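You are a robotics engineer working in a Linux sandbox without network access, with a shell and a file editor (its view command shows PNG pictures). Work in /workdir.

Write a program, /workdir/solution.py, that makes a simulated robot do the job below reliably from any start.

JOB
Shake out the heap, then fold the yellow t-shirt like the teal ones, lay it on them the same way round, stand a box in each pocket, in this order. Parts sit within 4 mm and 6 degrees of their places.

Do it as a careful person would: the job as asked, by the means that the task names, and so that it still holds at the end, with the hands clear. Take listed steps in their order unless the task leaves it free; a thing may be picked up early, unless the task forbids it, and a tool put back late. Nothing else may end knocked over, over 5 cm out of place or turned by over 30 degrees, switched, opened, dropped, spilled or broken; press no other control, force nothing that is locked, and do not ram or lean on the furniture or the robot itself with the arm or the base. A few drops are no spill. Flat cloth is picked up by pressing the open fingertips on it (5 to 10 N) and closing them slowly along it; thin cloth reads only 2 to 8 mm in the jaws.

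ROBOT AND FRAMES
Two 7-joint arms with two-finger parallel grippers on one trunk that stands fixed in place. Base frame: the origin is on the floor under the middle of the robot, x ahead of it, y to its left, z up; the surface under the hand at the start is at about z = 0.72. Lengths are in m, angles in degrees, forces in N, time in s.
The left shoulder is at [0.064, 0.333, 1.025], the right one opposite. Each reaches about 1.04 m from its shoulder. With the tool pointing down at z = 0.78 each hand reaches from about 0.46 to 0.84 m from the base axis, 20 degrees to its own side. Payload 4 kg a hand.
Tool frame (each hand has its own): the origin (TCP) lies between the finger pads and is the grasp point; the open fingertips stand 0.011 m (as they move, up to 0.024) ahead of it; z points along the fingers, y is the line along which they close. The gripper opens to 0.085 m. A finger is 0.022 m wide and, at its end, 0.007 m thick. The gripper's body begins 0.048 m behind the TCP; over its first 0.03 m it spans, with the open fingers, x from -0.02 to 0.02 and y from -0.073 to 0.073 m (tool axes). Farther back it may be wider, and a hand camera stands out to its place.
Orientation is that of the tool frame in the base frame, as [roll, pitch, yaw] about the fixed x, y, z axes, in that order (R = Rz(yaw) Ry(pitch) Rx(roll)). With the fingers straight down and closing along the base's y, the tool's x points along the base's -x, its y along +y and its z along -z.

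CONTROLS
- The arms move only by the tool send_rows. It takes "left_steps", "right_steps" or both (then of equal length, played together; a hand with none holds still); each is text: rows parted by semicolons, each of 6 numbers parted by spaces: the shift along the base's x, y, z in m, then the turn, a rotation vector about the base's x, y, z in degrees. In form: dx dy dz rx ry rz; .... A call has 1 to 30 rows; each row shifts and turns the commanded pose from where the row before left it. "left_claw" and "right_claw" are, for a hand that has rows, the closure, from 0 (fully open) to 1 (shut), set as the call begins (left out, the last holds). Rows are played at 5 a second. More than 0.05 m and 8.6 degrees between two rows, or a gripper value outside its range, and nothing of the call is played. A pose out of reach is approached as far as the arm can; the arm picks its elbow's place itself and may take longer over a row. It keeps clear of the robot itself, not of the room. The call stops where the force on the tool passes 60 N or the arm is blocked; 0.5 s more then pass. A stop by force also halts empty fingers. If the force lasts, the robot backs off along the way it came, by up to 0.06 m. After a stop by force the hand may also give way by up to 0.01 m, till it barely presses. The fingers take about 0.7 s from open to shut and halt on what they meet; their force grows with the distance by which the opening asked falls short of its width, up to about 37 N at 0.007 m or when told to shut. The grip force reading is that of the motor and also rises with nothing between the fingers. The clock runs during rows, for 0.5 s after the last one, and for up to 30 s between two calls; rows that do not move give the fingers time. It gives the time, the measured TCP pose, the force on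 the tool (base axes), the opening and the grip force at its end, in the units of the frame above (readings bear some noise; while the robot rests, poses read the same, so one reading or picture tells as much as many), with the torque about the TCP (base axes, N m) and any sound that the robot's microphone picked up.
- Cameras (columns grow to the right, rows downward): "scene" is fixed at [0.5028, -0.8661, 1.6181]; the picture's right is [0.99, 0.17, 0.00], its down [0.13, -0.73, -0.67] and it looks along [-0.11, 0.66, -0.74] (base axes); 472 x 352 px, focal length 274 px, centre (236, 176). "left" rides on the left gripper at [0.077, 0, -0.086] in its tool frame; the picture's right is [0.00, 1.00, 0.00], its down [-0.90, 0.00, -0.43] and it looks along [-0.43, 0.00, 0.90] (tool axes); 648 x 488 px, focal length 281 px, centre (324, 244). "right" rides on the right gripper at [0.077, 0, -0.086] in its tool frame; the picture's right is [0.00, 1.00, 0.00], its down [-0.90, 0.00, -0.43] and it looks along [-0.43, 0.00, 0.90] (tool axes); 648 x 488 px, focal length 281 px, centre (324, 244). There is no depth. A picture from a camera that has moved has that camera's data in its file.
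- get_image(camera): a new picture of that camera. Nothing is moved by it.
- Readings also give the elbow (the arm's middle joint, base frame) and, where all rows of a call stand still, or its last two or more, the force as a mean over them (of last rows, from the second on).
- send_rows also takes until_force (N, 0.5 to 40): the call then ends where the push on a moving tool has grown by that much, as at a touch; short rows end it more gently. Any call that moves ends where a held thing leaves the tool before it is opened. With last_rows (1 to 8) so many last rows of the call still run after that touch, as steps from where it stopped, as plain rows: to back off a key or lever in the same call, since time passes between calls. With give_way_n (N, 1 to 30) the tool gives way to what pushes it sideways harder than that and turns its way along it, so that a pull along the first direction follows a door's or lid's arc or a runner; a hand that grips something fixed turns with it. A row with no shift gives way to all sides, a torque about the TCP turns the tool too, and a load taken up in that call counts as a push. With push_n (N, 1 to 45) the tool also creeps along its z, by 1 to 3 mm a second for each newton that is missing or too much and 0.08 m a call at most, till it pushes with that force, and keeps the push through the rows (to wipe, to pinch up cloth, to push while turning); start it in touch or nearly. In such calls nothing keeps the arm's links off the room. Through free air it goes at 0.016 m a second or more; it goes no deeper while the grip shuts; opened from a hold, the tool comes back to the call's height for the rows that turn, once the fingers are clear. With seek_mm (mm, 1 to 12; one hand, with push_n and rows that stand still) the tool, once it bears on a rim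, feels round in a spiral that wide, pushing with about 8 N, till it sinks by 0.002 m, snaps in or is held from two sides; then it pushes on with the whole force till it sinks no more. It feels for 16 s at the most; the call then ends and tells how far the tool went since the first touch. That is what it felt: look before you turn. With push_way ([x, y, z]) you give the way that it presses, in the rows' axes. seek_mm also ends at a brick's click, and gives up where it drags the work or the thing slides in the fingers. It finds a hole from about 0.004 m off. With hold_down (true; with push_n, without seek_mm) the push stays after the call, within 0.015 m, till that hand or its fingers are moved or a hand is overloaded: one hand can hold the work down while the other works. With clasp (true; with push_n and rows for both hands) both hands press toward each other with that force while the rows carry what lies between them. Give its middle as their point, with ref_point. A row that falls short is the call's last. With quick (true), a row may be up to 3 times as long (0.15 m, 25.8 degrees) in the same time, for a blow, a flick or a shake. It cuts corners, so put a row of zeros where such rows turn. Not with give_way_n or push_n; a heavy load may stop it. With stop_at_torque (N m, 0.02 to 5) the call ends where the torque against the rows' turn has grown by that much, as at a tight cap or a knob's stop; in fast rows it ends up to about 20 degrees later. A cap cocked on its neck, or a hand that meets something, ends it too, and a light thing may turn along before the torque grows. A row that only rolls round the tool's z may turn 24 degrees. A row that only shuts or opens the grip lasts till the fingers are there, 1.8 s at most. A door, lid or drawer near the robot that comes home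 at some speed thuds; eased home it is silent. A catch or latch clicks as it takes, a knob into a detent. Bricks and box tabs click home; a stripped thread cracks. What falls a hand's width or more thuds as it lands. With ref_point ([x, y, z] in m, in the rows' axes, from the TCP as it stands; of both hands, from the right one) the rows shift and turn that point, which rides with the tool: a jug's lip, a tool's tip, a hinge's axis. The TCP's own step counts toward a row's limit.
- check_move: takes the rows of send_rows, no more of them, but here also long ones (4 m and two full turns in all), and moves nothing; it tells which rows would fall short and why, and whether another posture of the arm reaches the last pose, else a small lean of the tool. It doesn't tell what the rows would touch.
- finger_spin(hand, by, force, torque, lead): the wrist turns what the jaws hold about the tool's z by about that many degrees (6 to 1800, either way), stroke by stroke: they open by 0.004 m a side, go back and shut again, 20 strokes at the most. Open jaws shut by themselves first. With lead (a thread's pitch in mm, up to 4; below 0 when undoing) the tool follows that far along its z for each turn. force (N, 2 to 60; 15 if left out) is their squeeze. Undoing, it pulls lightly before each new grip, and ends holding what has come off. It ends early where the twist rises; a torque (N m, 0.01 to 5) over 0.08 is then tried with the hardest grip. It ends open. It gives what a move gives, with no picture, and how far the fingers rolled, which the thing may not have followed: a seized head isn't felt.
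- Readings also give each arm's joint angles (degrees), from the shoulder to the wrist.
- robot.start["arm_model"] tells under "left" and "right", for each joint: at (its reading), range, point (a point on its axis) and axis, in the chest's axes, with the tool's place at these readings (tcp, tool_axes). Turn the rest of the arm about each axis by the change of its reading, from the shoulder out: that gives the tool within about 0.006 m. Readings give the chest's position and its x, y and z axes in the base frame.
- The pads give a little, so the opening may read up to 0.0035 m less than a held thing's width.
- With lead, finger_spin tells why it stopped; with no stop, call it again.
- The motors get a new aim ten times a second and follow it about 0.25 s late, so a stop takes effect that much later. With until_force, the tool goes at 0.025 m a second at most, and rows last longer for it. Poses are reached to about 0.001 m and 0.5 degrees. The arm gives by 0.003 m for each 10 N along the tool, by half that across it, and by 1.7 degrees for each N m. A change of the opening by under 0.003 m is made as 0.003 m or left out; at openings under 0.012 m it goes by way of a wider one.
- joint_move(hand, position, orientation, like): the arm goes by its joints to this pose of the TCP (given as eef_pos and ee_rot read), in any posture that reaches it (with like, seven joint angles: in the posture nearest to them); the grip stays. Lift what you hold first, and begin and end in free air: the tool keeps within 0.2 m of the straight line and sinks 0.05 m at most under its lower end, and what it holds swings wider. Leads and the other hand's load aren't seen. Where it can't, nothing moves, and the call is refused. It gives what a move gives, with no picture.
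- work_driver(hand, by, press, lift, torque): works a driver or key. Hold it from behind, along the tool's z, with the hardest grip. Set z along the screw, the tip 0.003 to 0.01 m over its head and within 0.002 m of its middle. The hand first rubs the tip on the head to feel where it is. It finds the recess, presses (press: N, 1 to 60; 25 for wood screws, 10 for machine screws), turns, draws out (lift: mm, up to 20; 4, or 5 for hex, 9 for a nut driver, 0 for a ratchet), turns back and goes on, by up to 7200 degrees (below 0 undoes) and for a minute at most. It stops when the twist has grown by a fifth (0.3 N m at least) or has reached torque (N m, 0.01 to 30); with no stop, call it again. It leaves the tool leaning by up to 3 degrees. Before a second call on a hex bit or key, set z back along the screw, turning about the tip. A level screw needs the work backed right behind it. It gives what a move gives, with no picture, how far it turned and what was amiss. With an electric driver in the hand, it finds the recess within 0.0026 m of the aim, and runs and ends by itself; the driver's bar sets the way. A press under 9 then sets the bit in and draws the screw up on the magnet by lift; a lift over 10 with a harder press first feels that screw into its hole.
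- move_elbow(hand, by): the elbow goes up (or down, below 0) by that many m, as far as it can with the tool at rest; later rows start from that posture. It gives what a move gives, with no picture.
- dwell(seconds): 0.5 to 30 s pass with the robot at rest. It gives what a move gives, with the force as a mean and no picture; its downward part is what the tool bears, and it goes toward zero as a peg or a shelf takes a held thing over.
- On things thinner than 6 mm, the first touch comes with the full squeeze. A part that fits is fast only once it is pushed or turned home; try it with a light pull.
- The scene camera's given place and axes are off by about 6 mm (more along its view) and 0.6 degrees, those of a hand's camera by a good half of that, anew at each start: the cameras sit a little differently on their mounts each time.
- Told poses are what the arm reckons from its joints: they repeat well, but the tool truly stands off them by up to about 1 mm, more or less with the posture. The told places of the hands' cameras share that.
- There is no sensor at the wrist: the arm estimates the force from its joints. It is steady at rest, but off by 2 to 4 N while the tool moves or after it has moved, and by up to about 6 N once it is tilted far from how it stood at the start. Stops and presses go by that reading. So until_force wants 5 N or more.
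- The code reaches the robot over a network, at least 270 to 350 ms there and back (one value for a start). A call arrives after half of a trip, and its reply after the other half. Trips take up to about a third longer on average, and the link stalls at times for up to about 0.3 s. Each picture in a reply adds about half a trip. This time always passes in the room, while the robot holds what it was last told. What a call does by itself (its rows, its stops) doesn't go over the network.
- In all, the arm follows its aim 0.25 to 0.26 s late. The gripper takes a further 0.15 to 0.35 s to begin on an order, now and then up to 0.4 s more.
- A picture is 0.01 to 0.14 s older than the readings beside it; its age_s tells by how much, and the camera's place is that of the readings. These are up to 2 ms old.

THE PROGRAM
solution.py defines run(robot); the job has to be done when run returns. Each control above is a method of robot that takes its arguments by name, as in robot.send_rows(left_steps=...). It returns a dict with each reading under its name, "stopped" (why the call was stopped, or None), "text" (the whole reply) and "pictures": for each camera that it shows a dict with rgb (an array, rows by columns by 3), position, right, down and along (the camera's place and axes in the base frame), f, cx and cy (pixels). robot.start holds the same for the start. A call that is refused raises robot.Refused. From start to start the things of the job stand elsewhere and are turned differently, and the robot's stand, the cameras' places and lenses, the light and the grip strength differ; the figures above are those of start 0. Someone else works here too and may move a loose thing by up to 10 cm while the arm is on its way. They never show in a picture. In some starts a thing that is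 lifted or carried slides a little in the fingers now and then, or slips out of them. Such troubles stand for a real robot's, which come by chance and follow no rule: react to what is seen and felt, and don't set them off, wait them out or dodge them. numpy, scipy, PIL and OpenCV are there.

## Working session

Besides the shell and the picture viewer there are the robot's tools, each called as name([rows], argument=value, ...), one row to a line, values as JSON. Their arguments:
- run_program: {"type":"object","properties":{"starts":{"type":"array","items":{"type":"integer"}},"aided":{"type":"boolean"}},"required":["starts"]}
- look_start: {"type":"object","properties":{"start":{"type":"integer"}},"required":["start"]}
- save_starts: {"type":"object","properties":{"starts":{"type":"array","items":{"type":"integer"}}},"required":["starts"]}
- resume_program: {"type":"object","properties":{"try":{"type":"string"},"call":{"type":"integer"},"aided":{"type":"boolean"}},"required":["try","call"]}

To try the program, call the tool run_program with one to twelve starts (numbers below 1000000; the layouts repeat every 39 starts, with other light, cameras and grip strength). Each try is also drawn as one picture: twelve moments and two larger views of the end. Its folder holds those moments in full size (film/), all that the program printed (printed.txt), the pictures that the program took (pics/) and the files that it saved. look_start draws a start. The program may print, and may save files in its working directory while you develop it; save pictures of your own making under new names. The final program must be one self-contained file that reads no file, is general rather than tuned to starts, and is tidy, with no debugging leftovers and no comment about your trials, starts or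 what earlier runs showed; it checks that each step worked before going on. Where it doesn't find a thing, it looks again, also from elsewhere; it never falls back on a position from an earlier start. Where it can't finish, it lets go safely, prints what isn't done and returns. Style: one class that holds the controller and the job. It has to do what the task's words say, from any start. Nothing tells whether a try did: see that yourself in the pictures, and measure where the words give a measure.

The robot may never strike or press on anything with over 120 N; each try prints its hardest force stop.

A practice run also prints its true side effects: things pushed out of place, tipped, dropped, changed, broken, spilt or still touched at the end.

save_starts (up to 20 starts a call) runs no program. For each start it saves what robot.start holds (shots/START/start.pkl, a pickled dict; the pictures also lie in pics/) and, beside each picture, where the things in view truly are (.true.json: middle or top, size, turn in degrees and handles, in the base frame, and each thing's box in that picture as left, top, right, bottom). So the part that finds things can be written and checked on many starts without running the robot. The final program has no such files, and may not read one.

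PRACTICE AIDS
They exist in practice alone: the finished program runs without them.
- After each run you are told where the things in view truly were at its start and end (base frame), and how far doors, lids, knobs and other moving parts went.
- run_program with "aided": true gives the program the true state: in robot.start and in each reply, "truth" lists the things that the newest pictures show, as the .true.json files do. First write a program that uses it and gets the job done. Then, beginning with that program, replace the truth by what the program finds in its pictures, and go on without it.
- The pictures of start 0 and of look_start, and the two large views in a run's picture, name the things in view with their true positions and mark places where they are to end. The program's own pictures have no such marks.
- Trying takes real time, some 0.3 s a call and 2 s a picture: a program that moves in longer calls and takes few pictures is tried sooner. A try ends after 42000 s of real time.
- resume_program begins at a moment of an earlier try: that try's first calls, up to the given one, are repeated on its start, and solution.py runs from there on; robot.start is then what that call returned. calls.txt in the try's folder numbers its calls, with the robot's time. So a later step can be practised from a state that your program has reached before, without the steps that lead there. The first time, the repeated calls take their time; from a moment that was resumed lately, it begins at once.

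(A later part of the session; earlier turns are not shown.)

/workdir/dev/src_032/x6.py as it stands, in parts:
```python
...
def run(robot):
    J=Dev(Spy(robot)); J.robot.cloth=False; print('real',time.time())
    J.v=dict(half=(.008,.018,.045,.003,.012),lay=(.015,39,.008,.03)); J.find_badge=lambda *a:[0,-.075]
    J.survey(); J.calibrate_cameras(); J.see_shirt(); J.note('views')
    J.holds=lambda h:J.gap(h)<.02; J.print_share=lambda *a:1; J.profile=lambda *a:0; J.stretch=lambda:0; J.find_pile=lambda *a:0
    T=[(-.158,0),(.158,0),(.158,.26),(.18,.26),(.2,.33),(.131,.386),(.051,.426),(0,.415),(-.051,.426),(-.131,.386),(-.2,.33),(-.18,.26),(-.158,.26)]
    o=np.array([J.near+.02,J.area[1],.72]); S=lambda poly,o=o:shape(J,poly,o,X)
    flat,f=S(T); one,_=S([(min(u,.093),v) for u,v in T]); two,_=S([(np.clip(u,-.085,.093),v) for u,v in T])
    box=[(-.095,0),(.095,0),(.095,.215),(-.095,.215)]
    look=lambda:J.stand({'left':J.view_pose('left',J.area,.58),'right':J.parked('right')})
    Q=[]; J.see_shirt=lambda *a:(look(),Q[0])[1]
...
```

```bash
cd /workdir/dev; sed -i 's/lay=(.015,39,.008,.03)/lay=(.015,30,.005,.05,.02)/; s/half=(.008,/half=(.013,/' src/x6.py; python3 t10.py 5,31 x6.py .135 2>&1 | tail -20; cp -r src src_033
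```

```text
  #70 peek
  #73 peek
  #74 peek
5
   [ 0.56 -0.28]
   far side1 fold_side/carry row 2/18 clear 0.132 Lu Rf
   j2 11 [('hem', 'shake', 'l', -15), ('hem', 'carry', 'l', -14), ('hem', 'carry', 'l', -10), ('diag', 'carry', 'l', -9)]
  #70 peek
  #73 peek
  #74 peek
31
   [ 0.41 -0.38]
   j2 30 [('hem', 'carry', 'l', -26), ('hem', 'shake', 'l', -26), ('diag', 'shake', 'l', -25), ('diag', 'carry', 'l', -23)]
```

run_program(starts=[5,7,9,12,13,16,26,31,11,2,21,27], aided=true)

```text
start 5: the program ran to its end; ended at 762 s after 372 calls; force stops 0; side effects: none; picture: runs/033_start5/film.png
truly, at the start (base frame, m): yellow t-shirt middle [0.831, 0.514, 0.752], its own corners (two of the hem, then the upper outer ends) [[0.812, 0.437, 0.721], [0.826, 0.509, 0.721], [0.94, 0.532, 0.721], [0.741, 0.485, 0.721]], the middle of its top edge [0.878, 0.588, 0.725], 21% lying open; wafer cube box middle [0.408, -0.51, 0.757], turned 65.0 degrees; wafer cube box middle [0.493, -0.485, 0.757], turned 15.0 degrees; wafer cube box middle [0.558, -0.494, 0.757], turned -80.0 degrees; wafer cube box middle [0.623, -0.485, 0.757], turned -84.0 degrees; wafer cube box middle [0.723, -0.572, 0.737], turned 21.0 degrees; cubes board middle [0.552, -0.495, 0.723], turned -82.0 degrees; left full carton flap middle [0.634, -0.805, 1.122], turned to 243.0 degrees (shut 0.0, open 190.0); folded teal t-shirt middle [0.617, -0.278, 0.755], turned -90.0 degrees; strawberry wafer multipack middle [0.901, -0.506, 0.977], turned 87.0 degrees; prize tray middle [0.56, -0.28, 0.733], turned -90.0 degrees; folded teal t-shirt middle [0.62, -0.282, 0.734], turned -90.0 degrees; pandan wafer multipack middle [0.888, -0.721, 0.889], turned 87.0 degrees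; near empty carton flap middle [0.879, -0.185, 1.004], turned to 212.0 degrees (shut 0.0, open 190.0); strawberry wafer multipack middle [0.967, -0.508, 0.977], turned 87.0 degrees
truly, at the end (base frame, m): yellow t-shirt middle [0.608, -0.279, 0.778], its own corners (two of the hem, then the upper outer ends) [[0.716, -0.234, 0.776], [0.718, -0.307, 0.782], [0.599, -0.302, 0.782], [0.591, -0.224, 0.774]], the middle of its top edge [0.704, -0.276, 0.771], 27% lying open; wafer cube box middle [0.397, -0.201, 0.755], turned 90.0 degrees; wafer cube box middle [0.454, -0.241, 0.755], turned 91.0 degrees; wafer cube box middle [0.397, -0.28, 0.755], turned -90.0 degrees; wafer cube box middle [0.454, -0.321, 0.755], turned -89.0 degrees; wafer cube box middle [0.397, -0.36, 0.755], turned -90.0 degrees; barcode reader power key middle [0.43, 0.562, 0.763], slid to -0.0 (shut 0.0, open 0.002); barcode reader clear key middle [0.416, 0.538, 0.763], slid to -0.0 (shut 0.0, open 0.002); barcode reader middle [0.44, 0.54, 0.742], turned -30.0 degrees; folded teal t-shirt middle [0.617, -0.278, 0.755], turned -90.0 degrees; prize tray middle [0.56, -0.28, 0.733], turned -90.0 degrees; folded teal t-shirt middle [0.62, -0.282, 0.734], turned -90.0 degrees; near empty carton flap middle [0.879, -0.185, 1.004], turned to 212.0 degrees (shut 0.0, open 190.0); orange wafer pack middle [0.452, 0.738, 0.752], turned 3.0 degrees; chocolate wafer pack middle [0.45, 0.74, 0.731], turned -2.0 degrees; strawberry wafer pack middle [0.62, 0.685, 0.731], turned -86.0 degrees
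truly, parts that move: left full carton flap turns from 0 (shut) to 190 (open) degrees: 243 at the start, 243 to 243 on the way, 243 at the end; near empty carton flap turns from 0 (shut) to 190 (open) degrees: 212 at the start, 212 to 212 on the way, 212 at the end; barcode reader power key slides from 0 (shut) to 2 (open) mm: -0 at the start, -0 to -0 on the way, -0 at the end; barcode reader clear key slides from 0 (shut) to 2 (open) mm: -0 at the start, -0 to -0 on the way, -0 at the end; cardboard liner flap turns from 0 (shut) to 93 (open) degrees: 93 at the start, 93 to 93 on the way, 93 at the end

start 7: the program ran to its end; ended at 1074 s after 443 calls; force stops 2, the hardest at 156 N; side effects: none; picture: runs/033_start7/film.png
truly, at the start (base frame, m): yellow t-shirt middle [0.708, 0.423, 0.752], its own corners (two of the hem, then the upper outer ends) [[0.705, 0.343, 0.721], [0.704, 0.416, 0.721], [0.811, 0.463, 0.721], [0.626, 0.375, 0.721]], the middle of its top edge [0.739, 0.504, 0.725], 20% lying open; wafer cube box middle [0.27, -0.57, 0.756], turned -13.0 degrees; wafer cube box middle [0.358, -0.609, 0.757], turned 75.0 degrees; wafer cube box middle [0.536, -0.608, 0.757], turned 72.0 degrees; wafer cube box middle [0.44, -0.68, 0.737], turned -170.0 degrees; wafer cube box middle [0.635, -0.583, 0.755], turned 21.0 degrees; cubes board middle [0.45, -0.575, 0.723], turned -90.0 degrees; folded teal t-shirt middle [0.517, -0.378, 0.755], turned -90.0 degrees; folded teal t-shirt middle [0.52, -0.382, 0.734], turned -90.0 degrees; prize tray middle [0.46, -0.38, 0.733], turned -90.0 degrees; strawberry wafer multipack middle [0.801, -0.606, 0.977], turned 87.0 degrees; pandan wafer multipack middle [0.801, -0.609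, 0.889], turned 87.0 degrees; left full carton flap middle [0.534, -0.905, 1.122], turned to 243.0 degrees (shut 0.0, open 190.0); near empty carton flap middle [0.779, -0.285, 1.004], turned to 212.0 degrees (shut 0.0, open 190.0); strawberry wafer multipack middle [0.867, -0.608, 0.977], turned 87.0 degrees; strawberry wafer multipack middle [0.867, -0.615, 0.889], turned 87.0 degrees
truly, at the end (base frame, m): yellow t-shirt middle [0.512, -0.376, 0.779], its own corners (two of the hem, then the upper outer ends) [[0.618, -0.331, 0.775], [0.608, -0.408, 0.784], [0.507, -0.429, 0.776], [0.487, -0.322, 0.775]], the middle of its top edge [0.606, -0.376, 0.782], 25% lying open; wafer cube box middle [0.354, -0.34, 0.755], turned -90.0 degrees; wafer cube box middle [0.297, -0.301, 0.755], turned 90.0 degrees; wafer cube box middle [0.354, -0.42, 0.755], turned 90.0 degrees; wafer cube box middle [0.297, -0.46, 0.755], turned 89.0 degrees; wafer cube box middle [0.296, -0.38, 0.755], turned -90.0 degrees; near empty carton flap middle [0.779, -0.285, 1.004], turned to 212.0 degrees (shut 0.0, open 190.0); folded teal t-shirt middle [0.517, -0.379, 0.755], turned -90.0 degrees; barcode reader middle [0.34, 0.44, 0.742], turned -30.0 degrees; folded teal t-shirt middle [0.52, -0.382, 0.734], turned -90.0 degrees; orange wafer pack middle [0.352, 0.638, 0.752], turned 3.0 degrees; strawberry wafer pack middle [0.52, 0.585, 0.731], turned -86.0 degrees; prize tray middle [0.46, -0.38, 0.733], turned -90.0 degrees; chocolate wafer pack middle [0.35, 0.64, 0.731], turned -2.0 degrees; strawberry wafer multipack middle [0.813, -0.609, 0.977], turned 86.0 degrees; cubes board middle [0.45, -0.575, 0.723], turned -90.0 degrees
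truly, parts that move: left full carton flap turns from 0 (shut) to 190 (open) degrees: 243 at the start, 243 to 243 on the way, 243 at the end; near empty carton flap turns from 0 (shut) to 190 (open) degrees: 212 at the start, 212 to 212 on the way, 212 at the end; barcode reader clear key slides from 0 (shut) to 2 (open) mm: -0 at the start, -0 to -0 on the way, -0 at the end; barcode reader power key slides from 0 (shut) to 2 (open) mm: -0 at the start, -0 to -0 on the way, -0 at the end; cardboard liner flap turns from 0 (shut) to 93 (open) degrees: 93 at the start, 93 to 93 on the way, 93 at the end

start 9: the program ran to its end; ended at 800 s after 339 calls; force stops 0; side effects: none; picture: runs/033_start9/film.png
truly, at the start (base frame, m): yellow t-shirt middle [0.73, 0.542, 0.752], its own corners (two of the hem, then the upper outer ends) [[0.747, 0.465, 0.721], [0.728, 0.535, 0.721], [0.82, 0.607, 0.721], [0.663, 0.476, 0.721]], the middle of its top edge [0.74, 0.629, 0.725], 20% lying open; wafer cube box middle [0.332, -0.483, 0.757], turned 173.0 degrees; wafer cube box middle [0.403, -0.505, 0.757], turned -86.0 degrees; wafer cube box middle [0.469, -0.5, 0.757], turned -84.0 degrees; wafer cube box middle [0.528, -0.503, 0.757], turned 75.0 degrees; wafer cube box middle [0.601, -0.491, 0.757], turned -86.0 degrees; left full carton flap middle [0.534, -0.805, 1.122], turned to 243.0 degrees (shut 0.0, open 190.0); cubes board middle [0.463, -0.501, 0.723], turned -86.0 degrees; near empty carton flap middle [0.779, -0.185, 1.004], turned to 212.0 degrees (shut 0.0, open 190.0); pandan wafer multipack middle [0.801, -0.509, 0.889], turned 87.0 degrees; pandan wafer multipack middle [0.788, -0.72, 0.889], turned 87.0 degrees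; folded teal t-shirt middle [0.517, -0.278, 0.755], turned -90.0 degrees; folded teal t-shirt middle [0.52, -0.282, 0.734], turned -90.0 degrees; prize tray middle [0.46, -0.28, 0.733], turned -90.0 degrees; blue crate middle [0.926, -0.661, 1.022], turned -93.0 degrees
truly, at the end (base frame, m): yellow t-shirt middle [0.509, -0.277, 0.779], its own corners (two of the hem, then the upper outer ends) [[0.626, -0.25, 0.785], [0.628, -0.318, 0.789], [0.479, -0.341, 0.774], [0.462, -0.187, 0.762]], the middle of its top edge [0.602, -0.302, 0.781], 27% lying open; wafer cube box middle [0.297, -0.2, 0.755], turned 90.0 degrees; wafer cube box middle [0.354, -0.24, 0.755], turned -90.0 degrees; wafer cube box middle [0.298, -0.28, 0.755], turned -90.0 degrees; wafer cube box middle [0.354, -0.32, 0.755], turned 90.0 degrees; wafer cube box middle [0.296, -0.36, 0.755], turned 90.0 degrees; near empty carton flap middle [0.779, -0.185, 1.004], turned to 212.0 degrees (shut 0.0, open 190.0); folded teal t-shirt middle [0.517, -0.278, 0.755], turned -90.0 degrees; barcode reader middle [0.34, 0.54, 0.742], turned -30.0 degrees; folded teal t-shirt middle [0.52, -0.282, 0.734], turned -90.0 degrees; orange wafer pack middle [0.352, 0.738, 0.752], turned 3.0 degrees; prize tray middle [0.46, -0.28, 0.733], turned -90.0 degrees; strawberry wafer pack middle [0.52, 0.685, 0.731], turned -86.0 degrees; chocolate wafer pack middle [0.35, 0.74, 0.731], turned -2.0 degrees; cubes board middle [0.463, -0.501, 0.723], turned -86.0 degrees; sponge middle [0.65, 0.74, 0.736], turned -20.0 degrees
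truly, parts that move: left full carton flap turns from 0 (shut) to 190 (open) degrees: 243 at the start, 243 to 243 on the way, 243 at the end; near empty carton flap turns from 0 (shut) to 190 (open) degrees: 212 at the start, 212 to 212 on the way, 212 at the end; barcode reader clear key slides from 0 (shut) to 2 (open) mm: -0 at the start, -0 to -0 on the way, -0 at the end; barcode reader power key slides from 0 (shut) to 2 (open) mm: -0 at the start, -0 to -0 on the way, -0 at the end; cardboard liner flap turns from 0 (shut) to 93 (open) degrees: 93 at the start, 93 to 93 on the way, 93 at the end

start 12: the program ran to its end; ended at 846 s after 370 calls; force stops 0; side effects: none; picture: runs/033_start12/film.png
truly, at the start (base frame, m): yellow t-shirt middle [0.75, 0.55, 0.752], its own corners (two of the hem, then the upper outer ends) [[0.76, 0.471, 0.721], [0.747, 0.543, 0.721], [0.845, 0.606, 0.721], [0.677, 0.49, 0.721]], the middle of its top edge [0.767, 0.636, 0.725], 21% lying open; wafer cube box middle [0.374, -0.425, 0.757], turned -92.0 degrees; wafer cube box middle [0.44, -0.425, 0.757], turned -90.0 degrees; wafer cube box middle [0.505, -0.4, 0.757], turned 142.0 degrees; wafer cube box middle [0.478, -0.525, 0.737], turned -26.0 degrees; wafer cube box middle [0.577, -0.408, 0.757], turned -49.0 degrees; folded teal t-shirt middle [0.567, -0.228, 0.755], turned -90.0 degrees; cubes board middle [0.5, -0.425, 0.723], turned -90.0 degrees; folded teal t-shirt middle [0.57, -0.232, 0.734], turned -90.0 degrees; prize tray middle [0.51, -0.23, 0.733], turned -90.0 degrees; near empty carton flap middle [0.829, -0.135, 1.004], turned to 212.0 degrees (shut 0.0, open 190.0); pandan wafer multipack middle [0.851, -0.459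, 0.889], turned 87.0 degrees
truly, at the end (base frame, m): yellow t-shirt middle [0.549, 0.158, 0.737], its own corners (two of the hem, then the upper outer ends) [[0.535, 0.246, 0.722], [0.518, 0.41, 0.73], [0.478, 0.131, 0.721], [0.571, 0.088, 0.721]], the middle of its top edge [0.545, 0.012, 0.726], 35% lying open; wafer cube box middle [0.348, -0.151, 0.755], turned -90.0 degrees; wafer cube box middle [0.405, -0.189, 0.755], turned -90.0 degrees; wafer cube box middle [0.348, -0.229, 0.755], turned 90.0 degrees; wafer cube box middle [0.347, -0.31, 0.755], turned -90.0 degrees; wafer cube box middle [0.404, -0.269, 0.755], turned -89.0 degrees; barcode reader power key middle [0.38, 0.612, 0.763], slid to -0.0 (shut 0.0, open 0.002); barcode reader clear key middle [0.366, 0.588, 0.763], slid to -0.0 (shut 0.0, open 0.002); barcode reader middle [0.39, 0.59, 0.742], turned -30.0 degrees; near empty carton flap middle [0.829, -0.135, 1.004], turned to 212.0 degrees (shut 0.0, open 190.0); folded teal t-shirt middle [0.567, -0.228, 0.755], turned -90.0 degrees; folded teal t-shirt middle [0.57, -0.232, 0.734], turned -90.0 degrees; prize tray middle [0.51, -0.23, 0.733], turned -90.0 degrees; orange wafer pack middle [0.402, 0.788, 0.752], turned 3.0 degrees; chocolate wafer pack middle [0.4, 0.79, 0.731], turned -2.0 degrees; strawberry wafer pack middle [0.57, 0.735, 0.731], turned -86.0 degrees
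truly, parts that move: near empty carton flap turns from 0 (shut) to 190 (open) degrees: 212 at the start, 212 to 212 on the way, 212 at the end; barcode reader clear key slides from 0 (shut) to 2 (open) mm: -0 at the start, -0 to -0 on the way, -0 at the end; barcode reader power key slides from 0 (shut) to 2 (open) mm: -0 at the start, -0 to -0 on the way, -0 at the end

start 13: the program ran to its end; ended at 2192 s after 983 calls; force stops 0; side effects: cubes broken; cubes broken; picture: runs/033_start13/film.png
truly, at the start (base frame, m): yellow t-shirt middle [0.721, 0.595, 0.752], its own corners (two of the hem, then the upper outer ends) [[0.752, 0.521, 0.721], [0.72, 0.587, 0.721], [0.798, 0.674, 0.721], [0.667, 0.517, 0.721]], the middle of its top edge [0.715, 0.682, 0.725], 21% lying open; wafer cube box middle [0.261, -0.519, 0.737], turned -21.0 degrees; wafer cube box middle [0.387, -0.472, 0.757], turned -70.0 degrees; wafer cube box middle [0.456, -0.425, 0.757], turned -88.0 degrees; wafer cube box middle [0.516, -0.447, 0.757], turned 49.0 degrees; wafer cube box middle [0.613, -0.474, 0.757], turned 109.0 degrees; left full carton flap middle [0.534, -0.755, 1.122], turned to 243.0 degrees (shut 0.0, open 190.0); near empty carton flap middle [0.779, -0.134, 1.004], turned to 212.0 degrees (shut 0.0, open 190.0); cubes board middle [0.45, -0.425, 0.723], turned -90.0 degrees; strawberry wafer multipack middle [0.801, -0.456, 0.977], turned 87.0 degrees; pandan wafer multipack middle [0.801, -0.458, 0.889], turned 87.0 degrees; folded teal t-shirt middle [0.517, -0.228, 0.755], turned -90.0 degrees; strawberry wafer multipack middle [0.867, -0.458, 0.977], turned 87.0 degrees; pandan wafer multipack middle [0.788, -0.67, 0.889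], turned 87.0 degrees; folded teal t-shirt middle [0.52, -0.232, 0.734], turned -90.0 degrees; prize tray middle [0.46, -0.23, 0.733], turned -90.0 degrees
truly, at the end (base frame, m): yellow t-shirt middle [0.387, -0.079, 0.755], its own corners (two of the hem, then the upper outer ends) [[0.495, -0.128, 0.774], [0.482, -0.171, 0.775], [0.345, -0.084, 0.758], [0.404, -0.091, 0.727]], the middle of its top edge [0.444, -0.106, 0.749], 25% lying open; wafer cube box middle [0.301, -0.304, 0.755], turned 90.0 degrees; wafer cube box middle [0.305, -0.143, 0.752], turned -91.0 degrees; wafer cube box middle [0.36, -0.185, 0.755], turned -91.0 degrees; wafer cube box middle [0.304, -0.223, 0.753], turned 89.0 degrees; wafer cube box middle [0.36, -0.264, 0.754], turned 90.0 degrees; near empty carton flap middle [0.779, -0.134, 1.004], turned to 212.0 degrees (shut 0.0, open 190.0); folded teal t-shirt middle [0.523, -0.225, 0.755], turned -90.0 degrees; barcode reader middle [0.34, 0.59, 0.742], turned -30.0 degrees; folded teal t-shirt middle [0.526, -0.229, 0.734], turned -91.0 degrees; prize tray middle [0.466, -0.226, 0.733], turned -91.0 degrees; orange wafer pack middle [0.352, 0.788, 0.752], turned 3.0 degrees; strawberry wafer pack middle [0.52, 0.735, 0.731], turned -86.0 degrees; strawberry wafer multipack middle [0.801, -0.456, 0.977], turned 87.0 degrees; chocolate wafer pack middle [0.35, 0.79, 0.731], turned -2.0 degrees; cubes board middle [0.45, -0.425, 0.723], turned -90.0 degrees
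truly, parts that move: left full carton flap turns from 0 (shut) to 190 (open) degrees: 243 at the start, 243 to 243 on the way, 243 at the end; near empty carton flap turns from 0 (shut) to 190 (open) degrees: 212 at the start, 212 to 212 on the way, 212 at the end; barcode reader clear key slides from 0 (shut) to 2 (open) mm: -0 at the start, -0 to -0 on the way, -0 at the end; barcode reader power key slides from 0 (shut) to 2 (open) mm: -0 at the start, -0 to -0 on the way, -0 at the end; cardboard liner flap turns from 0 (shut) to 93 (open) degrees: 93 at the start, 93 to 93 on the way, 93 at the end

start 16: the program ran to its end; ended at 643 s after 302 calls; force stops 0; side effects: none; picture: runs/033_start16/film.png
truly, at the start (base frame, m): yellow t-shirt middle [0.799, 0.473, 0.752], its own corners (two of the hem, then the upper outer ends) [[0.809, 0.394, 0.721], [0.796, 0.466, 0.721], [0.893, 0.53, 0.721], [0.726, 0.413, 0.721]], the middle of its top edge [0.815, 0.559, 0.725], 20% lying open; wafer cube box middle [0.366, -0.525, 0.755], turned 176.0 degrees; wafer cube box middle [0.46, -0.485, 0.757], turned 178.0 degrees; wafer cube box middle [0.539, -0.585, 0.756], turned 27.0 degrees; wafer cube box middle [0.622, -0.525, 0.757], turned -92.0 degrees; wafer cube box middle [0.688, -0.525, 0.757], turned -90.0 degrees; prize tray middle [0.56, -0.33, 0.733], turned -90.0 degrees; folded teal t-shirt middle [0.617, -0.328, 0.755], turned -90.0 degrees; cubes board middle [0.55, -0.525, 0.723], turned -90.0 degrees; folded teal t-shirt middle [0.62, -0.332, 0.734], turned -90.0 degrees
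truly, at the end (base frame, m): yellow t-shirt middle [0.615, -0.332, 0.779], its own corners (two of the hem, then the upper outer ends) [[0.723, -0.279, 0.784], [0.717, -0.355, 0.783], [0.587, -0.392, 0.776], [0.6, -0.298, 0.77]], the middle of its top edge [0.714, -0.349, 0.773], 26% lying open; wafer cube box middle [0.397, -0.25, 0.755], turned 90.0 degrees; wafer cube box middle [0.454, -0.29, 0.755], turned -91.0 degrees; wafer cube box middle [0.398, -0.33, 0.755], turned 89.0 degrees; wafer cube box middle [0.455, -0.37, 0.755], turned -90.0 degrees; wafer cube box middle [0.397, -0.41, 0.755], turned -90.0 degrees; barcode reader middle [0.44, 0.49, 0.742], turned -30.0 degrees; folded teal t-shirt middle [0.617, -0.328, 0.755], turned -90.0 degrees; orange wafer pack middle [0.452, 0.688, 0.752], turned 3.0 degrees; prize tray middle [0.56, -0.33, 0.733], turned -90.0 degrees; folded teal t-shirt middle [0.621, -0.332, 0.734], turned -90.0 degrees; near empty carton flap middle [0.879, -0.235, 1.004], turned to 212.0 degrees (shut 0.0, open 190.0); chocolate wafer pack middle [0.45, 0.69, 0.731], turned -2.0 degrees; strawberry wafer pack middle [0.62, 0.635, 0.731], turned -86.0 degrees; cubes board middle [0.55, -0.525, 0.723], turned -90.0 degrees
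truly, parts that move: near empty carton flap turns from 0 (shut) to 190 (open) degrees: 212 at the start, 212 to 212 on the way, 212 at the end; barcode reader clear key slides from 0 (shut) to 2 (open) mm: -0 at the start, -0 to -0 on the way, -0 at the end; barcode reader power key slides from 0 (shut) to 2 (open) mm: -0 at the start, -0 to -0 on the way, -0 at the end; cardboard liner flap turns from 0 (shut) to 93 (open) degrees: 93 at the start, 93 to 93 on the way, 93 at the end

start 26: the program ran to its end; ended at 805 s after 363 calls; force stops 0; side effects: none; picture: runs/033_start26/film.png
truly, at the start (base frame, m): yellow t-shirt middle [0.778, 0.414, 0.752], its own corners (two of the hem, then the upper outer ends) [[0.761, 0.337, 0.721], [0.773, 0.409, 0.721], [0.886, 0.435, 0.721], [0.689, 0.382, 0.721]], the middle of its top edge [0.823, 0.489, 0.725], 21% lying open; wafer cube box middle [0.316, -0.547, 0.755], turned 131.0 degrees; wafer cube box middle [0.441, -0.633, 0.756], turned -67.0 degrees; wafer cube box middle [0.506, -0.575, 0.757], turned -88.0 degrees; wafer cube box middle [0.573, -0.638, 0.755], turned 84.0 degrees; wafer cube box middle [0.66, -0.623, 0.757], turned -45.0 degrees; prize tray middle [0.51, -0.38, 0.733], turned -90.0 degrees; cubes board middle [0.5, -0.575, 0.723], turned -90.0 degrees; folded teal t-shirt middle [0.567, -0.378, 0.755], turned -90.0 degrees; folded teal t-shirt middle [0.57, -0.382, 0.734], turned -90.0 degrees; near empty carton flap middle [0.829, -0.285, 1.004], turned to 212.0 degrees (shut 0.0, open 190.0)
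truly, at the end (base frame, m): yellow t-shirt middle [0.568, -0.384, 0.779], its own corners (two of the hem, then the upper outer ends) [[0.671, -0.335, 0.775], [0.682, -0.419, 0.782], [0.56, -0.436, 0.781], [0.514, -0.309, 0.775]], the middle of its top edge [0.661, -0.372, 0.787], 26% lying open; wafer cube box middle [0.347, -0.301, 0.755], turned 92.0 degrees; wafer cube box middle [0.404, -0.341, 0.755], turned -90.0 degrees; wafer cube box middle [0.347, -0.381, 0.755], turned -90.0 degrees; wafer cube box middle [0.404, -0.421, 0.755], turned 90.0 degrees; wafer cube box middle [0.347, -0.461, 0.755], turned -90.0 degrees; near empty carton flap middle [0.829, -0.285, 1.004], turned to 212.0 degrees (shut 0.0, open 190.0); barcode reader middle [0.39, 0.44, 0.742], turned -30.0 degrees; folded teal t-shirt middle [0.567, -0.379, 0.755], turned -90.0 degrees; orange wafer pack middle [0.402, 0.638, 0.752], turned 3.0 degrees; folded teal t-shirt middle [0.57, -0.382, 0.734], turned -90.0 degrees; prize tray middle [0.51, -0.38, 0.733], turned -90.0 degrees; chocolate wafer pack middle [0.4, 0.64, 0.731], turned -2.0 degrees; strawberry wafer pack middle [0.57, 0.585, 0.731], turned -86.0 degrees; strawberry wafer multipack middle [0.851, -0.606, 0.977], turned 87.0 degrees; cubes board middle [0.5, -0.575, 0.723], turned -90.0 degrees
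truly, parts that move: near empty carton flap turns from 0 (shut) to 190 (open) degrees: 212 at the start, 212 to 212 on the way, 212 at the end; left full carton flap turns from 0 (shut) to 190 (open) degrees: 243 at the start, 243 to 243 on the way, 243 at the end; barcode reader clear key slides from 0 (shut) to 2 (open) mm: -0 at the start, -0 to -0 on the way, -0 at the end; barcode reader power key slides from 0 (shut) to 2 (open) mm: -0 at the start, -0 to -0 on the way, -0 at the end; cardboard liner flap turns from 0 (shut) to 93 (open) degrees: 93 at the start, 93 to 93 on the way, 93 at the end

start 31: the program ran to its end; ended at 1973 s after 719 calls; force stops 0; side effects: none; picture: runs/033_start31/film.png
truly, at the start (base frame, m): yellow t-shirt middle [0.692, 0.436, 0.752], its own corners (two of the hem, then the upper outer ends) [[0.703, 0.357, 0.721], [0.689, 0.429, 0.721], [0.785, 0.494, 0.721], [0.62, 0.374, 0.721]], the middle of its top edge [0.707, 0.522, 0.725], 20% lying open; wafer cube box middle [0.561, -0.554, 0.757], turned -103.0 degrees; wafer cube box middle [0.345, -0.546, 0.757], turned 21.0 degrees; wafer cube box middle [0.237, -0.558, 0.757], turned -6.0 degrees; wafer cube box middle [0.416, -0.621, 0.757], turned 19.0 degrees; wafer cube box middle [0.573, -0.622, 0.757], turned 166.0 degrees; strawberry wafer multipack middle [0.751, -0.606, 0.977], turned 87.0 degrees; cubes board middle [0.405, -0.578, 0.723], turned -91.0 degrees; pandan wafer multipack middle [0.751, -0.609, 0.889], turned 87.0 degrees; folded teal t-shirt middle [0.467, -0.378, 0.755], turned -90.0 degrees; strawberry wafer multipack middle [0.817, -0.608, 0.977], turned 87.0 degrees; folded teal t-shirt middle [0.47, -0.382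, 0.734], turned -90.0 degrees; pandan wafer multipack middle [0.738, -0.82, 0.889], turned 87.0 degrees; prize tray middle [0.41, -0.38, 0.733], turned -90.0 degrees; near empty carton flap middle [0.729, -0.285, 1.004], turned to 212.0 degrees (shut 0.0, open 190.0); strawberry wafer multipack middle [0.883, -0.614, 0.977], turned 87.0 degrees
truly, at the end (base frame, m): yellow t-shirt middle [0.45, -0.386, 0.778], its own corners (two of the hem, then the upper outer ends) [[0.558, -0.316, 0.78], [0.564, -0.398, 0.783], [0.429, -0.457, 0.774], [0.411, -0.35, 0.778]], the middle of its top edge [0.542, -0.379, 0.779], 28% lying open; wafer cube box middle [0.418, -0.519, 0.748], turned 89.0 degrees; wafer cube box middle [0.304, -0.42, 0.755], turned 90.0 degrees; wafer cube box middle [0.304, -0.34, 0.755], turned -91.0 degrees; wafer cube box middle [0.247, -0.301, 0.755], turned 90.0 degrees; wafer cube box middle [0.248, -0.38, 0.755], turned 90.0 degrees; cubes board middle [0.405, -0.578, 0.723], turned -91.0 degrees; prize tray middle [0.41, -0.38, 0.733], turned -90.0 degrees; folded teal t-shirt middle [0.467, -0.379, 0.755], turned -90.0 degrees; folded teal t-shirt middle [0.47, -0.382, 0.734], turned -90.0 degrees; strawberry wafer pack middle [0.47, 0.585, 0.731], turned -86.0 degrees; barcode reader middle [0.29, 0.44, 0.742], turned -30.0 degrees; orange wafer pack middle [0.302, 0.638, 0.752], turned 3.0 degrees; chocolate wafer pack middle [0.3, 0.64, 0.731], turned -2.0 degrees; sponge middle [0.6, 0.64, 0.736], turned -20.0 degrees
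truly, parts that move: near empty carton flap turns from 0 (shut) to 190 (open) degrees: 212 at the start, 212 to 212 on the way, 212 at the end; barcode reader clear key slides from 0 (shut) to 2 (open) mm: -0 at the start, -0 to -0 on the way, -0 at the end; barcode reader power key slides from 0 (shut) to 2 (open) mm: -0 at the start, -0 to -0 on the way, -0 at the end; cardboard liner flap turns from 0 (shut) to 93 (open) degrees: 93 at the start, 93 to 93 on the way, 93 at the end; left full carton flap turns from 0 (shut) to 190 (open) degrees: 243 at the start, 243 to 243 on the way, 243 at the end

start 11: the program ran to its end; ended at 644 s after 300 calls; force stops 0; side effects: none; picture: runs/033_start11/film.png
truly, at the start (base frame, m): yellow t-shirt middle [0.854, 0.601, 0.752], its own corners (two of the hem, then the upper outer ends) [[0.856, 0.522, 0.721], [0.85, 0.594, 0.721], [0.954, 0.648, 0.721], [0.775, 0.548, 0.721]], the middle of its top edge [0.879, 0.685, 0.725], 21% lying open; wafer cube box middle [0.45, -0.428, 0.757], turned -94.0 degrees; wafer cube box middle [0.527, -0.402, 0.757], turned -114.0 degrees; wafer cube box middle [0.529, -0.476, 0.757], turned 155.0 degrees; wafer cube box middle [0.648, -0.435, 0.757], turned -94.0 degrees; wafer cube box middle [0.741, -0.414, 0.757], turned -111.0 degrees; prize tray middle [0.61, -0.23, 0.733], turned -90.0 degrees; folded teal t-shirt middle [0.667, -0.229, 0.755], turned -90.0 degrees; cubes board middle [0.576, -0.433, 0.723], turned -92.0 degrees; folded teal t-shirt middle [0.67, -0.232, 0.734], turned -90.0 degrees; near empty carton flap middle [0.929, -0.135, 1.004], turned to 212.0 degrees (shut 0.0, open 190.0)
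truly, at the end (base frame, m): yellow t-shirt middle [0.654, -0.224, 0.778], its own corners (two of the hem, then the upper outer ends) [[0.767, -0.186, 0.776], [0.755, -0.258, 0.79], [0.642, -0.217, 0.771], [0.631, -0.147, 0.774]], the middle of its top edge [0.751, -0.247, 0.774], 29% lying open; wafer cube box middle [0.447, -0.15, 0.755], turned -90.0 degrees; wafer cube box middle [0.505, -0.19, 0.755], turned -89.0 degrees; wafer cube box middle [0.447, -0.23, 0.755], turned 91.0 degrees; wafer cube box middle [0.504, -0.269, 0.755], turned -89.0 degrees; wafer cube box middle [0.446, -0.31, 0.755], turned -90.0 degrees; folded teal t-shirt middle [0.667, -0.228, 0.755], turned -90.0 degrees; barcode reader middle [0.49, 0.59, 0.742], turned -30.0 degrees; prize tray middle [0.61, -0.23, 0.733], turned -90.0 degrees; folded teal t-shirt middle [0.67, -0.232, 0.734], turned -90.0 degrees; near empty carton flap middle [0.929, -0.135, 1.004], turned to 212.0 degrees (shut 0.0, open 190.0); orange wafer pack middle [0.502, 0.788, 0.752], turned 3.0 degrees; chocolate wafer pack middle [0.5, 0.79, 0.731], turned -2.0 degrees; cubes board middle [0.576, -0.433, 0.723], turned -92.0 degrees; strawberry wafer pack middle [0.67, 0.735, 0.731], turned -86.0 degrees
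truly, parts that move: near empty carton flap turns from 0 (shut) to 190 (open) degrees: 212 at the start, 212 to 212 on the way, 212 at the end; barcode reader clear key slides from 0 (shut) to 2 (open) mm: -0 at the start, -0 to -0 on the way, -0 at the end; barcode reader power key slides from 0 (shut) to 2 (open) mm: -0 at the start, -0 to -0 on the way, -0 at the end; cardboard liner flap turns from 0 (shut) to 93 (open) degrees: 93 at the start, 93 to 93 on the way, 93 at the end; left full carton flap turns from 0 (shut) to 190 (open) degrees: 243 at the start, 243 to 243 on the way, 243 at the end

start 2: the program ran to its end; ended at 710 s after 306 calls; force stops 0; side effects: none; picture: runs/033_start2/film.png
truly, at the start (base frame, m): yellow t-shirt middle [0.695, 0.763, 0.752], its own corners (two of the hem, then the upper outer ends) [[0.69, 0.684, 0.721], [0.691, 0.757, 0.721], [0.799, 0.801, 0.721], [0.612, 0.717, 0.721]], the middle of its top edge [0.728, 0.844, 0.725], 20% lying open; wafer cube box middle [0.316, -0.285, 0.757], turned 94.0 degrees; wafer cube box middle [0.409, -0.278, 0.757], turned -93.0 degrees; wafer cube box middle [0.475, -0.282, 0.757], turned -91.0 degrees; wafer cube box middle [0.541, -0.286, 0.757], turned -95.0 degrees; wafer cube box middle [0.607, -0.289, 0.757], turned -93.0 degrees; folded teal t-shirt middle [0.517, -0.078, 0.755], turned -90.0 degrees; folded teal t-shirt middle [0.52, -0.082, 0.734], turned -90.0 degrees; cubes board middle [0.469, -0.282, 0.723], turned -93.0 degrees; prize tray middle [0.46, -0.08, 0.733], turned -90.0 degrees; strawberry wafer multipack middle [0.801, -0.306, 0.977], turned 87.0 degrees; near empty carton flap middle [0.779, 0.016, 1.004], turned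 to 212.0 degrees (shut 0.0, open 190.0); pandan wafer multipack middle [0.801, -0.308, 0.889], turned 87.0 degrees; strawberry wafer multipack middle [0.867, -0.308, 0.977], turned 87.0 degrees; left full carton flap middle [0.534, -0.605, 1.122], turned to 243.0 degrees (shut 0.0, open 190.0); cardboard liner flap middle [0.942, -0.199, 0.94], turned to 93.0 degrees (shut 0.0, open 93.0)
truly, at the end (base frame, m): yellow t-shirt middle [0.383, 0.308, 0.736], its own corners (two of the hem, then the upper outer ends) [[0.282, 0.235, 0.736], [0.285, 0.416, 0.724], [0.411, 0.37, 0.74], [0.386, 0.266, 0.728]], the middle of its top edge [0.293, 0.312, 0.726], 28% lying open; wafer cube box middle [0.298, 0.0, 0.755], turned 90.0 degrees; wafer cube box middle [0.355, -0.04, 0.755], turned -90.0 degrees; wafer cube box middle [0.298, -0.08, 0.755], turned -90.0 degrees; wafer cube box middle [0.355, -0.12, 0.755], turned -90.0 degrees; wafer cube box middle [0.298, -0.16, 0.755], turned -91.0 degrees; barcode reader power key middle [0.33, 0.762, 0.763], slid to -0.0 (shut 0.0, open 0.002); barcode reader clear key middle [0.316, 0.738, 0.763], slid to -0.0 (shut 0.0, open 0.002); folded teal t-shirt middle [0.517, -0.078, 0.755], turned -90.0 degrees; barcode reader middle [0.34, 0.74, 0.742], turned -30.0 degrees; near empty carton flap middle [0.779, 0.016, 1.004], turned to 212.0 degrees (shut 0.0, open 190.0); folded teal t-shirt middle [0.521, -0.082, 0.734], turned -90.0 degrees; prize tray middle [0.46, -0.08, 0.733], turned -90.0 degrees; orange wafer pack middle [0.352, 0.938, 0.752], turned 3.0 degrees; strawberry wafer pack middle [0.52, 0.885, 0.731], turned -86.0 degrees; chocolate wafer pack middle [0.35, 0.94, 0.731], turned -2.0 degrees
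truly, parts that move: near empty carton flap turns from 0 (shut) to 190 (open) degrees: 212 at the start, 212 to 212 on the way, 212 at the end; left full carton flap turns from 0 (shut) to 190 (open) degrees: 243 at the start, 243 to 243 on the way, 243 at the end; cardboard liner flap turns from 0 (shut) to 93 (open) degrees: 93 at the start, 93 to 93 on the way, 93 at the end; barcode reader clear key slides from 0 (shut) to 2 (open) mm: -0 at the start, -0 to -0 on the way, -0 at the end; barcode reader power key slides from 0 (shut) to 2 (open) mm: -0 at the start, -0 to -0 on the way, -0 at the end

start 21: the program ran to its end; ended at 832 s after 396 calls; force stops 0; side effects: none; picture: runs/033_start21/film.png
truly, at the start (base frame, m): yellow t-shirt middle [0.704, 0.183, 0.752], its own corners (two of the hem, then the upper outer ends) [[0.716, 0.104, 0.721], [0.701, 0.176, 0.721], [0.797, 0.242, 0.721], [0.632, 0.121, 0.721]], the middle of its top edge [0.718, 0.269, 0.725], 21% lying open; wafer cube box middle [0.324, -0.775, 0.757], turned -92.0 degrees; wafer cube box middle [0.307, -0.88, 0.737], turned -3.0 degrees; wafer cube box middle [0.456, -0.804, 0.757], turned -74.0 degrees; wafer cube box middle [0.522, -0.775, 0.757], turned -92.0 degrees; wafer cube box middle [0.381, -0.782, 0.757], turned -114.0 degrees; cubes board middle [0.45, -0.775, 0.723], turned -90.0 degrees; prize tray middle [0.46, -0.58, 0.733], turned -90.0 degrees; folded teal t-shirt middle [0.517, -0.578, 0.755], turned -90.0 degrees; folded teal t-shirt middle [0.52, -0.582, 0.734], turned -90.0 degrees
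truly, at the end (base frame, m): yellow t-shirt middle [0.526, -0.588, 0.779], its own corners (two of the hem, then the upper outer ends) [[0.631, -0.541, 0.793], [0.629, -0.618, 0.786], [0.513, -0.65, 0.776], [0.496, -0.548, 0.775]], the middle of its top edge [0.622, -0.598, 0.785], 25% lying open; wafer cube box middle [0.297, -0.499, 0.755], turned -90.0 degrees; wafer cube box middle [0.298, -0.66, 0.755], turned -89.0 degrees; wafer cube box middle [0.298, -0.58, 0.755], turned -90.0 degrees; wafer cube box middle [0.355, -0.619, 0.755], turned -90.0 degrees; wafer cube box middle [0.355, -0.541, 0.755], turned -90.0 degrees; folded teal t-shirt middle [0.518, -0.578, 0.755], turned -90.0 degrees; barcode reader middle [0.34, 0.24, 0.742], turned -30.0 degrees; near empty carton flap middle [0.779, -0.485, 1.004], turned to 212.0 degrees (shut 0.0, open 190.0); orange wafer pack middle [0.352, 0.438, 0.752], turned 3.0 degrees; folded teal t-shirt middle [0.521, -0.582, 0.734], turned -91.0 degrees; prize tray middle [0.461, -0.58, 0.733], turned -90.0 degrees; strawberry wafer pack middle [0.52, 0.385, 0.731], turned -86.0 degrees; chocolate wafer pack middle [0.35, 0.44, 0.731], turned -2.0 degrees; cubes board middle [0.45, -0.775, 0.723], turned -90.0 degrees; strawberry wafer multipack middle [0.801, -0.806, 0.977], turned 87.0 degrees
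truly, parts that move: near empty carton flap turns from 0 (shut) to 190 (open) degrees: 212 at the start, 212 to 212 on the way, 212 at the end; barcode reader clear key slides from 0 (shut) to 2 (open) mm: -0 at the start, -0 to -0 on the way, -0 at the end; barcode reader power key slides from 0 (shut) to 2 (open) mm: -0 at the start, -0 to -0 on the way, -0 at the end; cardboard liner flap turns from 0 (shut) to 93 (open) degrees: 93 at the start, 93 to 93 on the way, 93 at the end; left full carton flap turns from 0 (shut) to 190 (open) degrees: 243 at the start, 243 to 243 on the way, 243 at the end

start 27: the program ran to its end; ended at 800 s after 366 calls; force stops 0; side effects: none; picture: runs/033_start27/film.png
truly, at the start (base frame, m): yellow t-shirt middle [0.74, 0.522, 0.752], its own corners (two of the hem, then the upper outer ends) [[0.748, 0.443, 0.721], [0.737, 0.516, 0.721], [0.836, 0.577, 0.721], [0.665, 0.464, 0.721]], the middle of its top edge [0.758, 0.608, 0.725], 21% lying open; wafer cube box middle [0.373, -0.514, 0.757], turned 22.0 degrees; wafer cube box middle [0.447, -0.506, 0.757], turned 69.0 degrees; wafer cube box middle [0.514, -0.494, 0.757], turned -20.0 degrees; wafer cube box middle [0.571, -0.503, 0.757], turned -99.0 degrees; wafer cube box middle [0.563, -0.57, 0.754], turned 179.0 degrees; cubes board middle [0.499, -0.494, 0.723], turned -97.0 degrees; folded teal t-shirt middle [0.567, -0.278, 0.755], turned -90.0 degrees; prize tray middle [0.51, -0.28, 0.733], turned -90.0 degrees; folded teal t-shirt middle [0.57, -0.282, 0.734], turned -90.0 degrees; strawberry wafer multipack middle [0.851, -0.506, 0.977], turned 87.0 degrees; pandan wafer multipack middle [0.851, -0.508, 0.889], turned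 87.0 degrees; near empty carton flap middle [0.829, -0.184, 1.004], turned to 212.0 degrees (shut 0.0, open 190.0)
truly, at the end (base frame, m): yellow t-shirt middle [0.557, -0.283, 0.779], its own corners (two of the hem, then the upper outer ends) [[0.666, -0.223, 0.775], [0.657, -0.305, 0.783], [0.536, -0.316, 0.782], [0.53, -0.243, 0.775]], the middle of its top edge [0.658, -0.282, 0.781], 27% lying open; wafer cube box middle [0.347, -0.197, 0.755], turned 90.0 degrees; wafer cube box middle [0.404, -0.237, 0.755], turned 90.0 degrees; wafer cube box middle [0.347, -0.276, 0.755], turned 89.0 degrees; wafer cube box middle [0.346, -0.357, 0.755], turned -91.0 degrees; wafer cube box middle [0.404, -0.317, 0.755], turned -89.0 degrees; near empty carton flap middle [0.829, -0.184, 1.004], turned to 212.0 degrees (shut 0.0, open 190.0); barcode reader middle [0.39, 0.54, 0.742], turned -30.0 degrees; folded teal t-shirt middle [0.566, -0.277, 0.755], turned -90.0 degrees; folded teal t-shirt middle [0.569, -0.28, 0.734], turned -91.0 degrees; orange wafer pack middle [0.402, 0.738, 0.752], turned 3.0 degrees; prize tray middle [0.509, -0.278, 0.733], turned -90.0 degrees; chocolate wafer pack middle [0.4, 0.74, 0.731], turned -2.0 degrees; strawberry wafer pack middle [0.57, 0.685, 0.731], turned -86.0 degrees; strawberry wafer multipack middle [0.851, -0.506, 0.977], turned 87.0 degrees; cubes board middle [0.499, -0.494, 0.723], turned -97.0 degrees
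truly, parts that move: near empty carton flap turns from 0 (shut) to 190 (open) degrees: 212 at the start, 212 to 212 on the way, 212 at the end; barcode reader power key slides from 0 (shut) to 2 (open) mm: -0 at the start, -0 to -0 on the way, -0 at the end; barcode reader clear key slides from 0 (shut) to 2 (open) mm: -0 at the start, -0 to -0 on the way, -0 at the end; cardboard liner flap turns from 0 (shut) to 93 (open) degrees: 93 at the start, 93 to 93 on the way, 93 at the end
```

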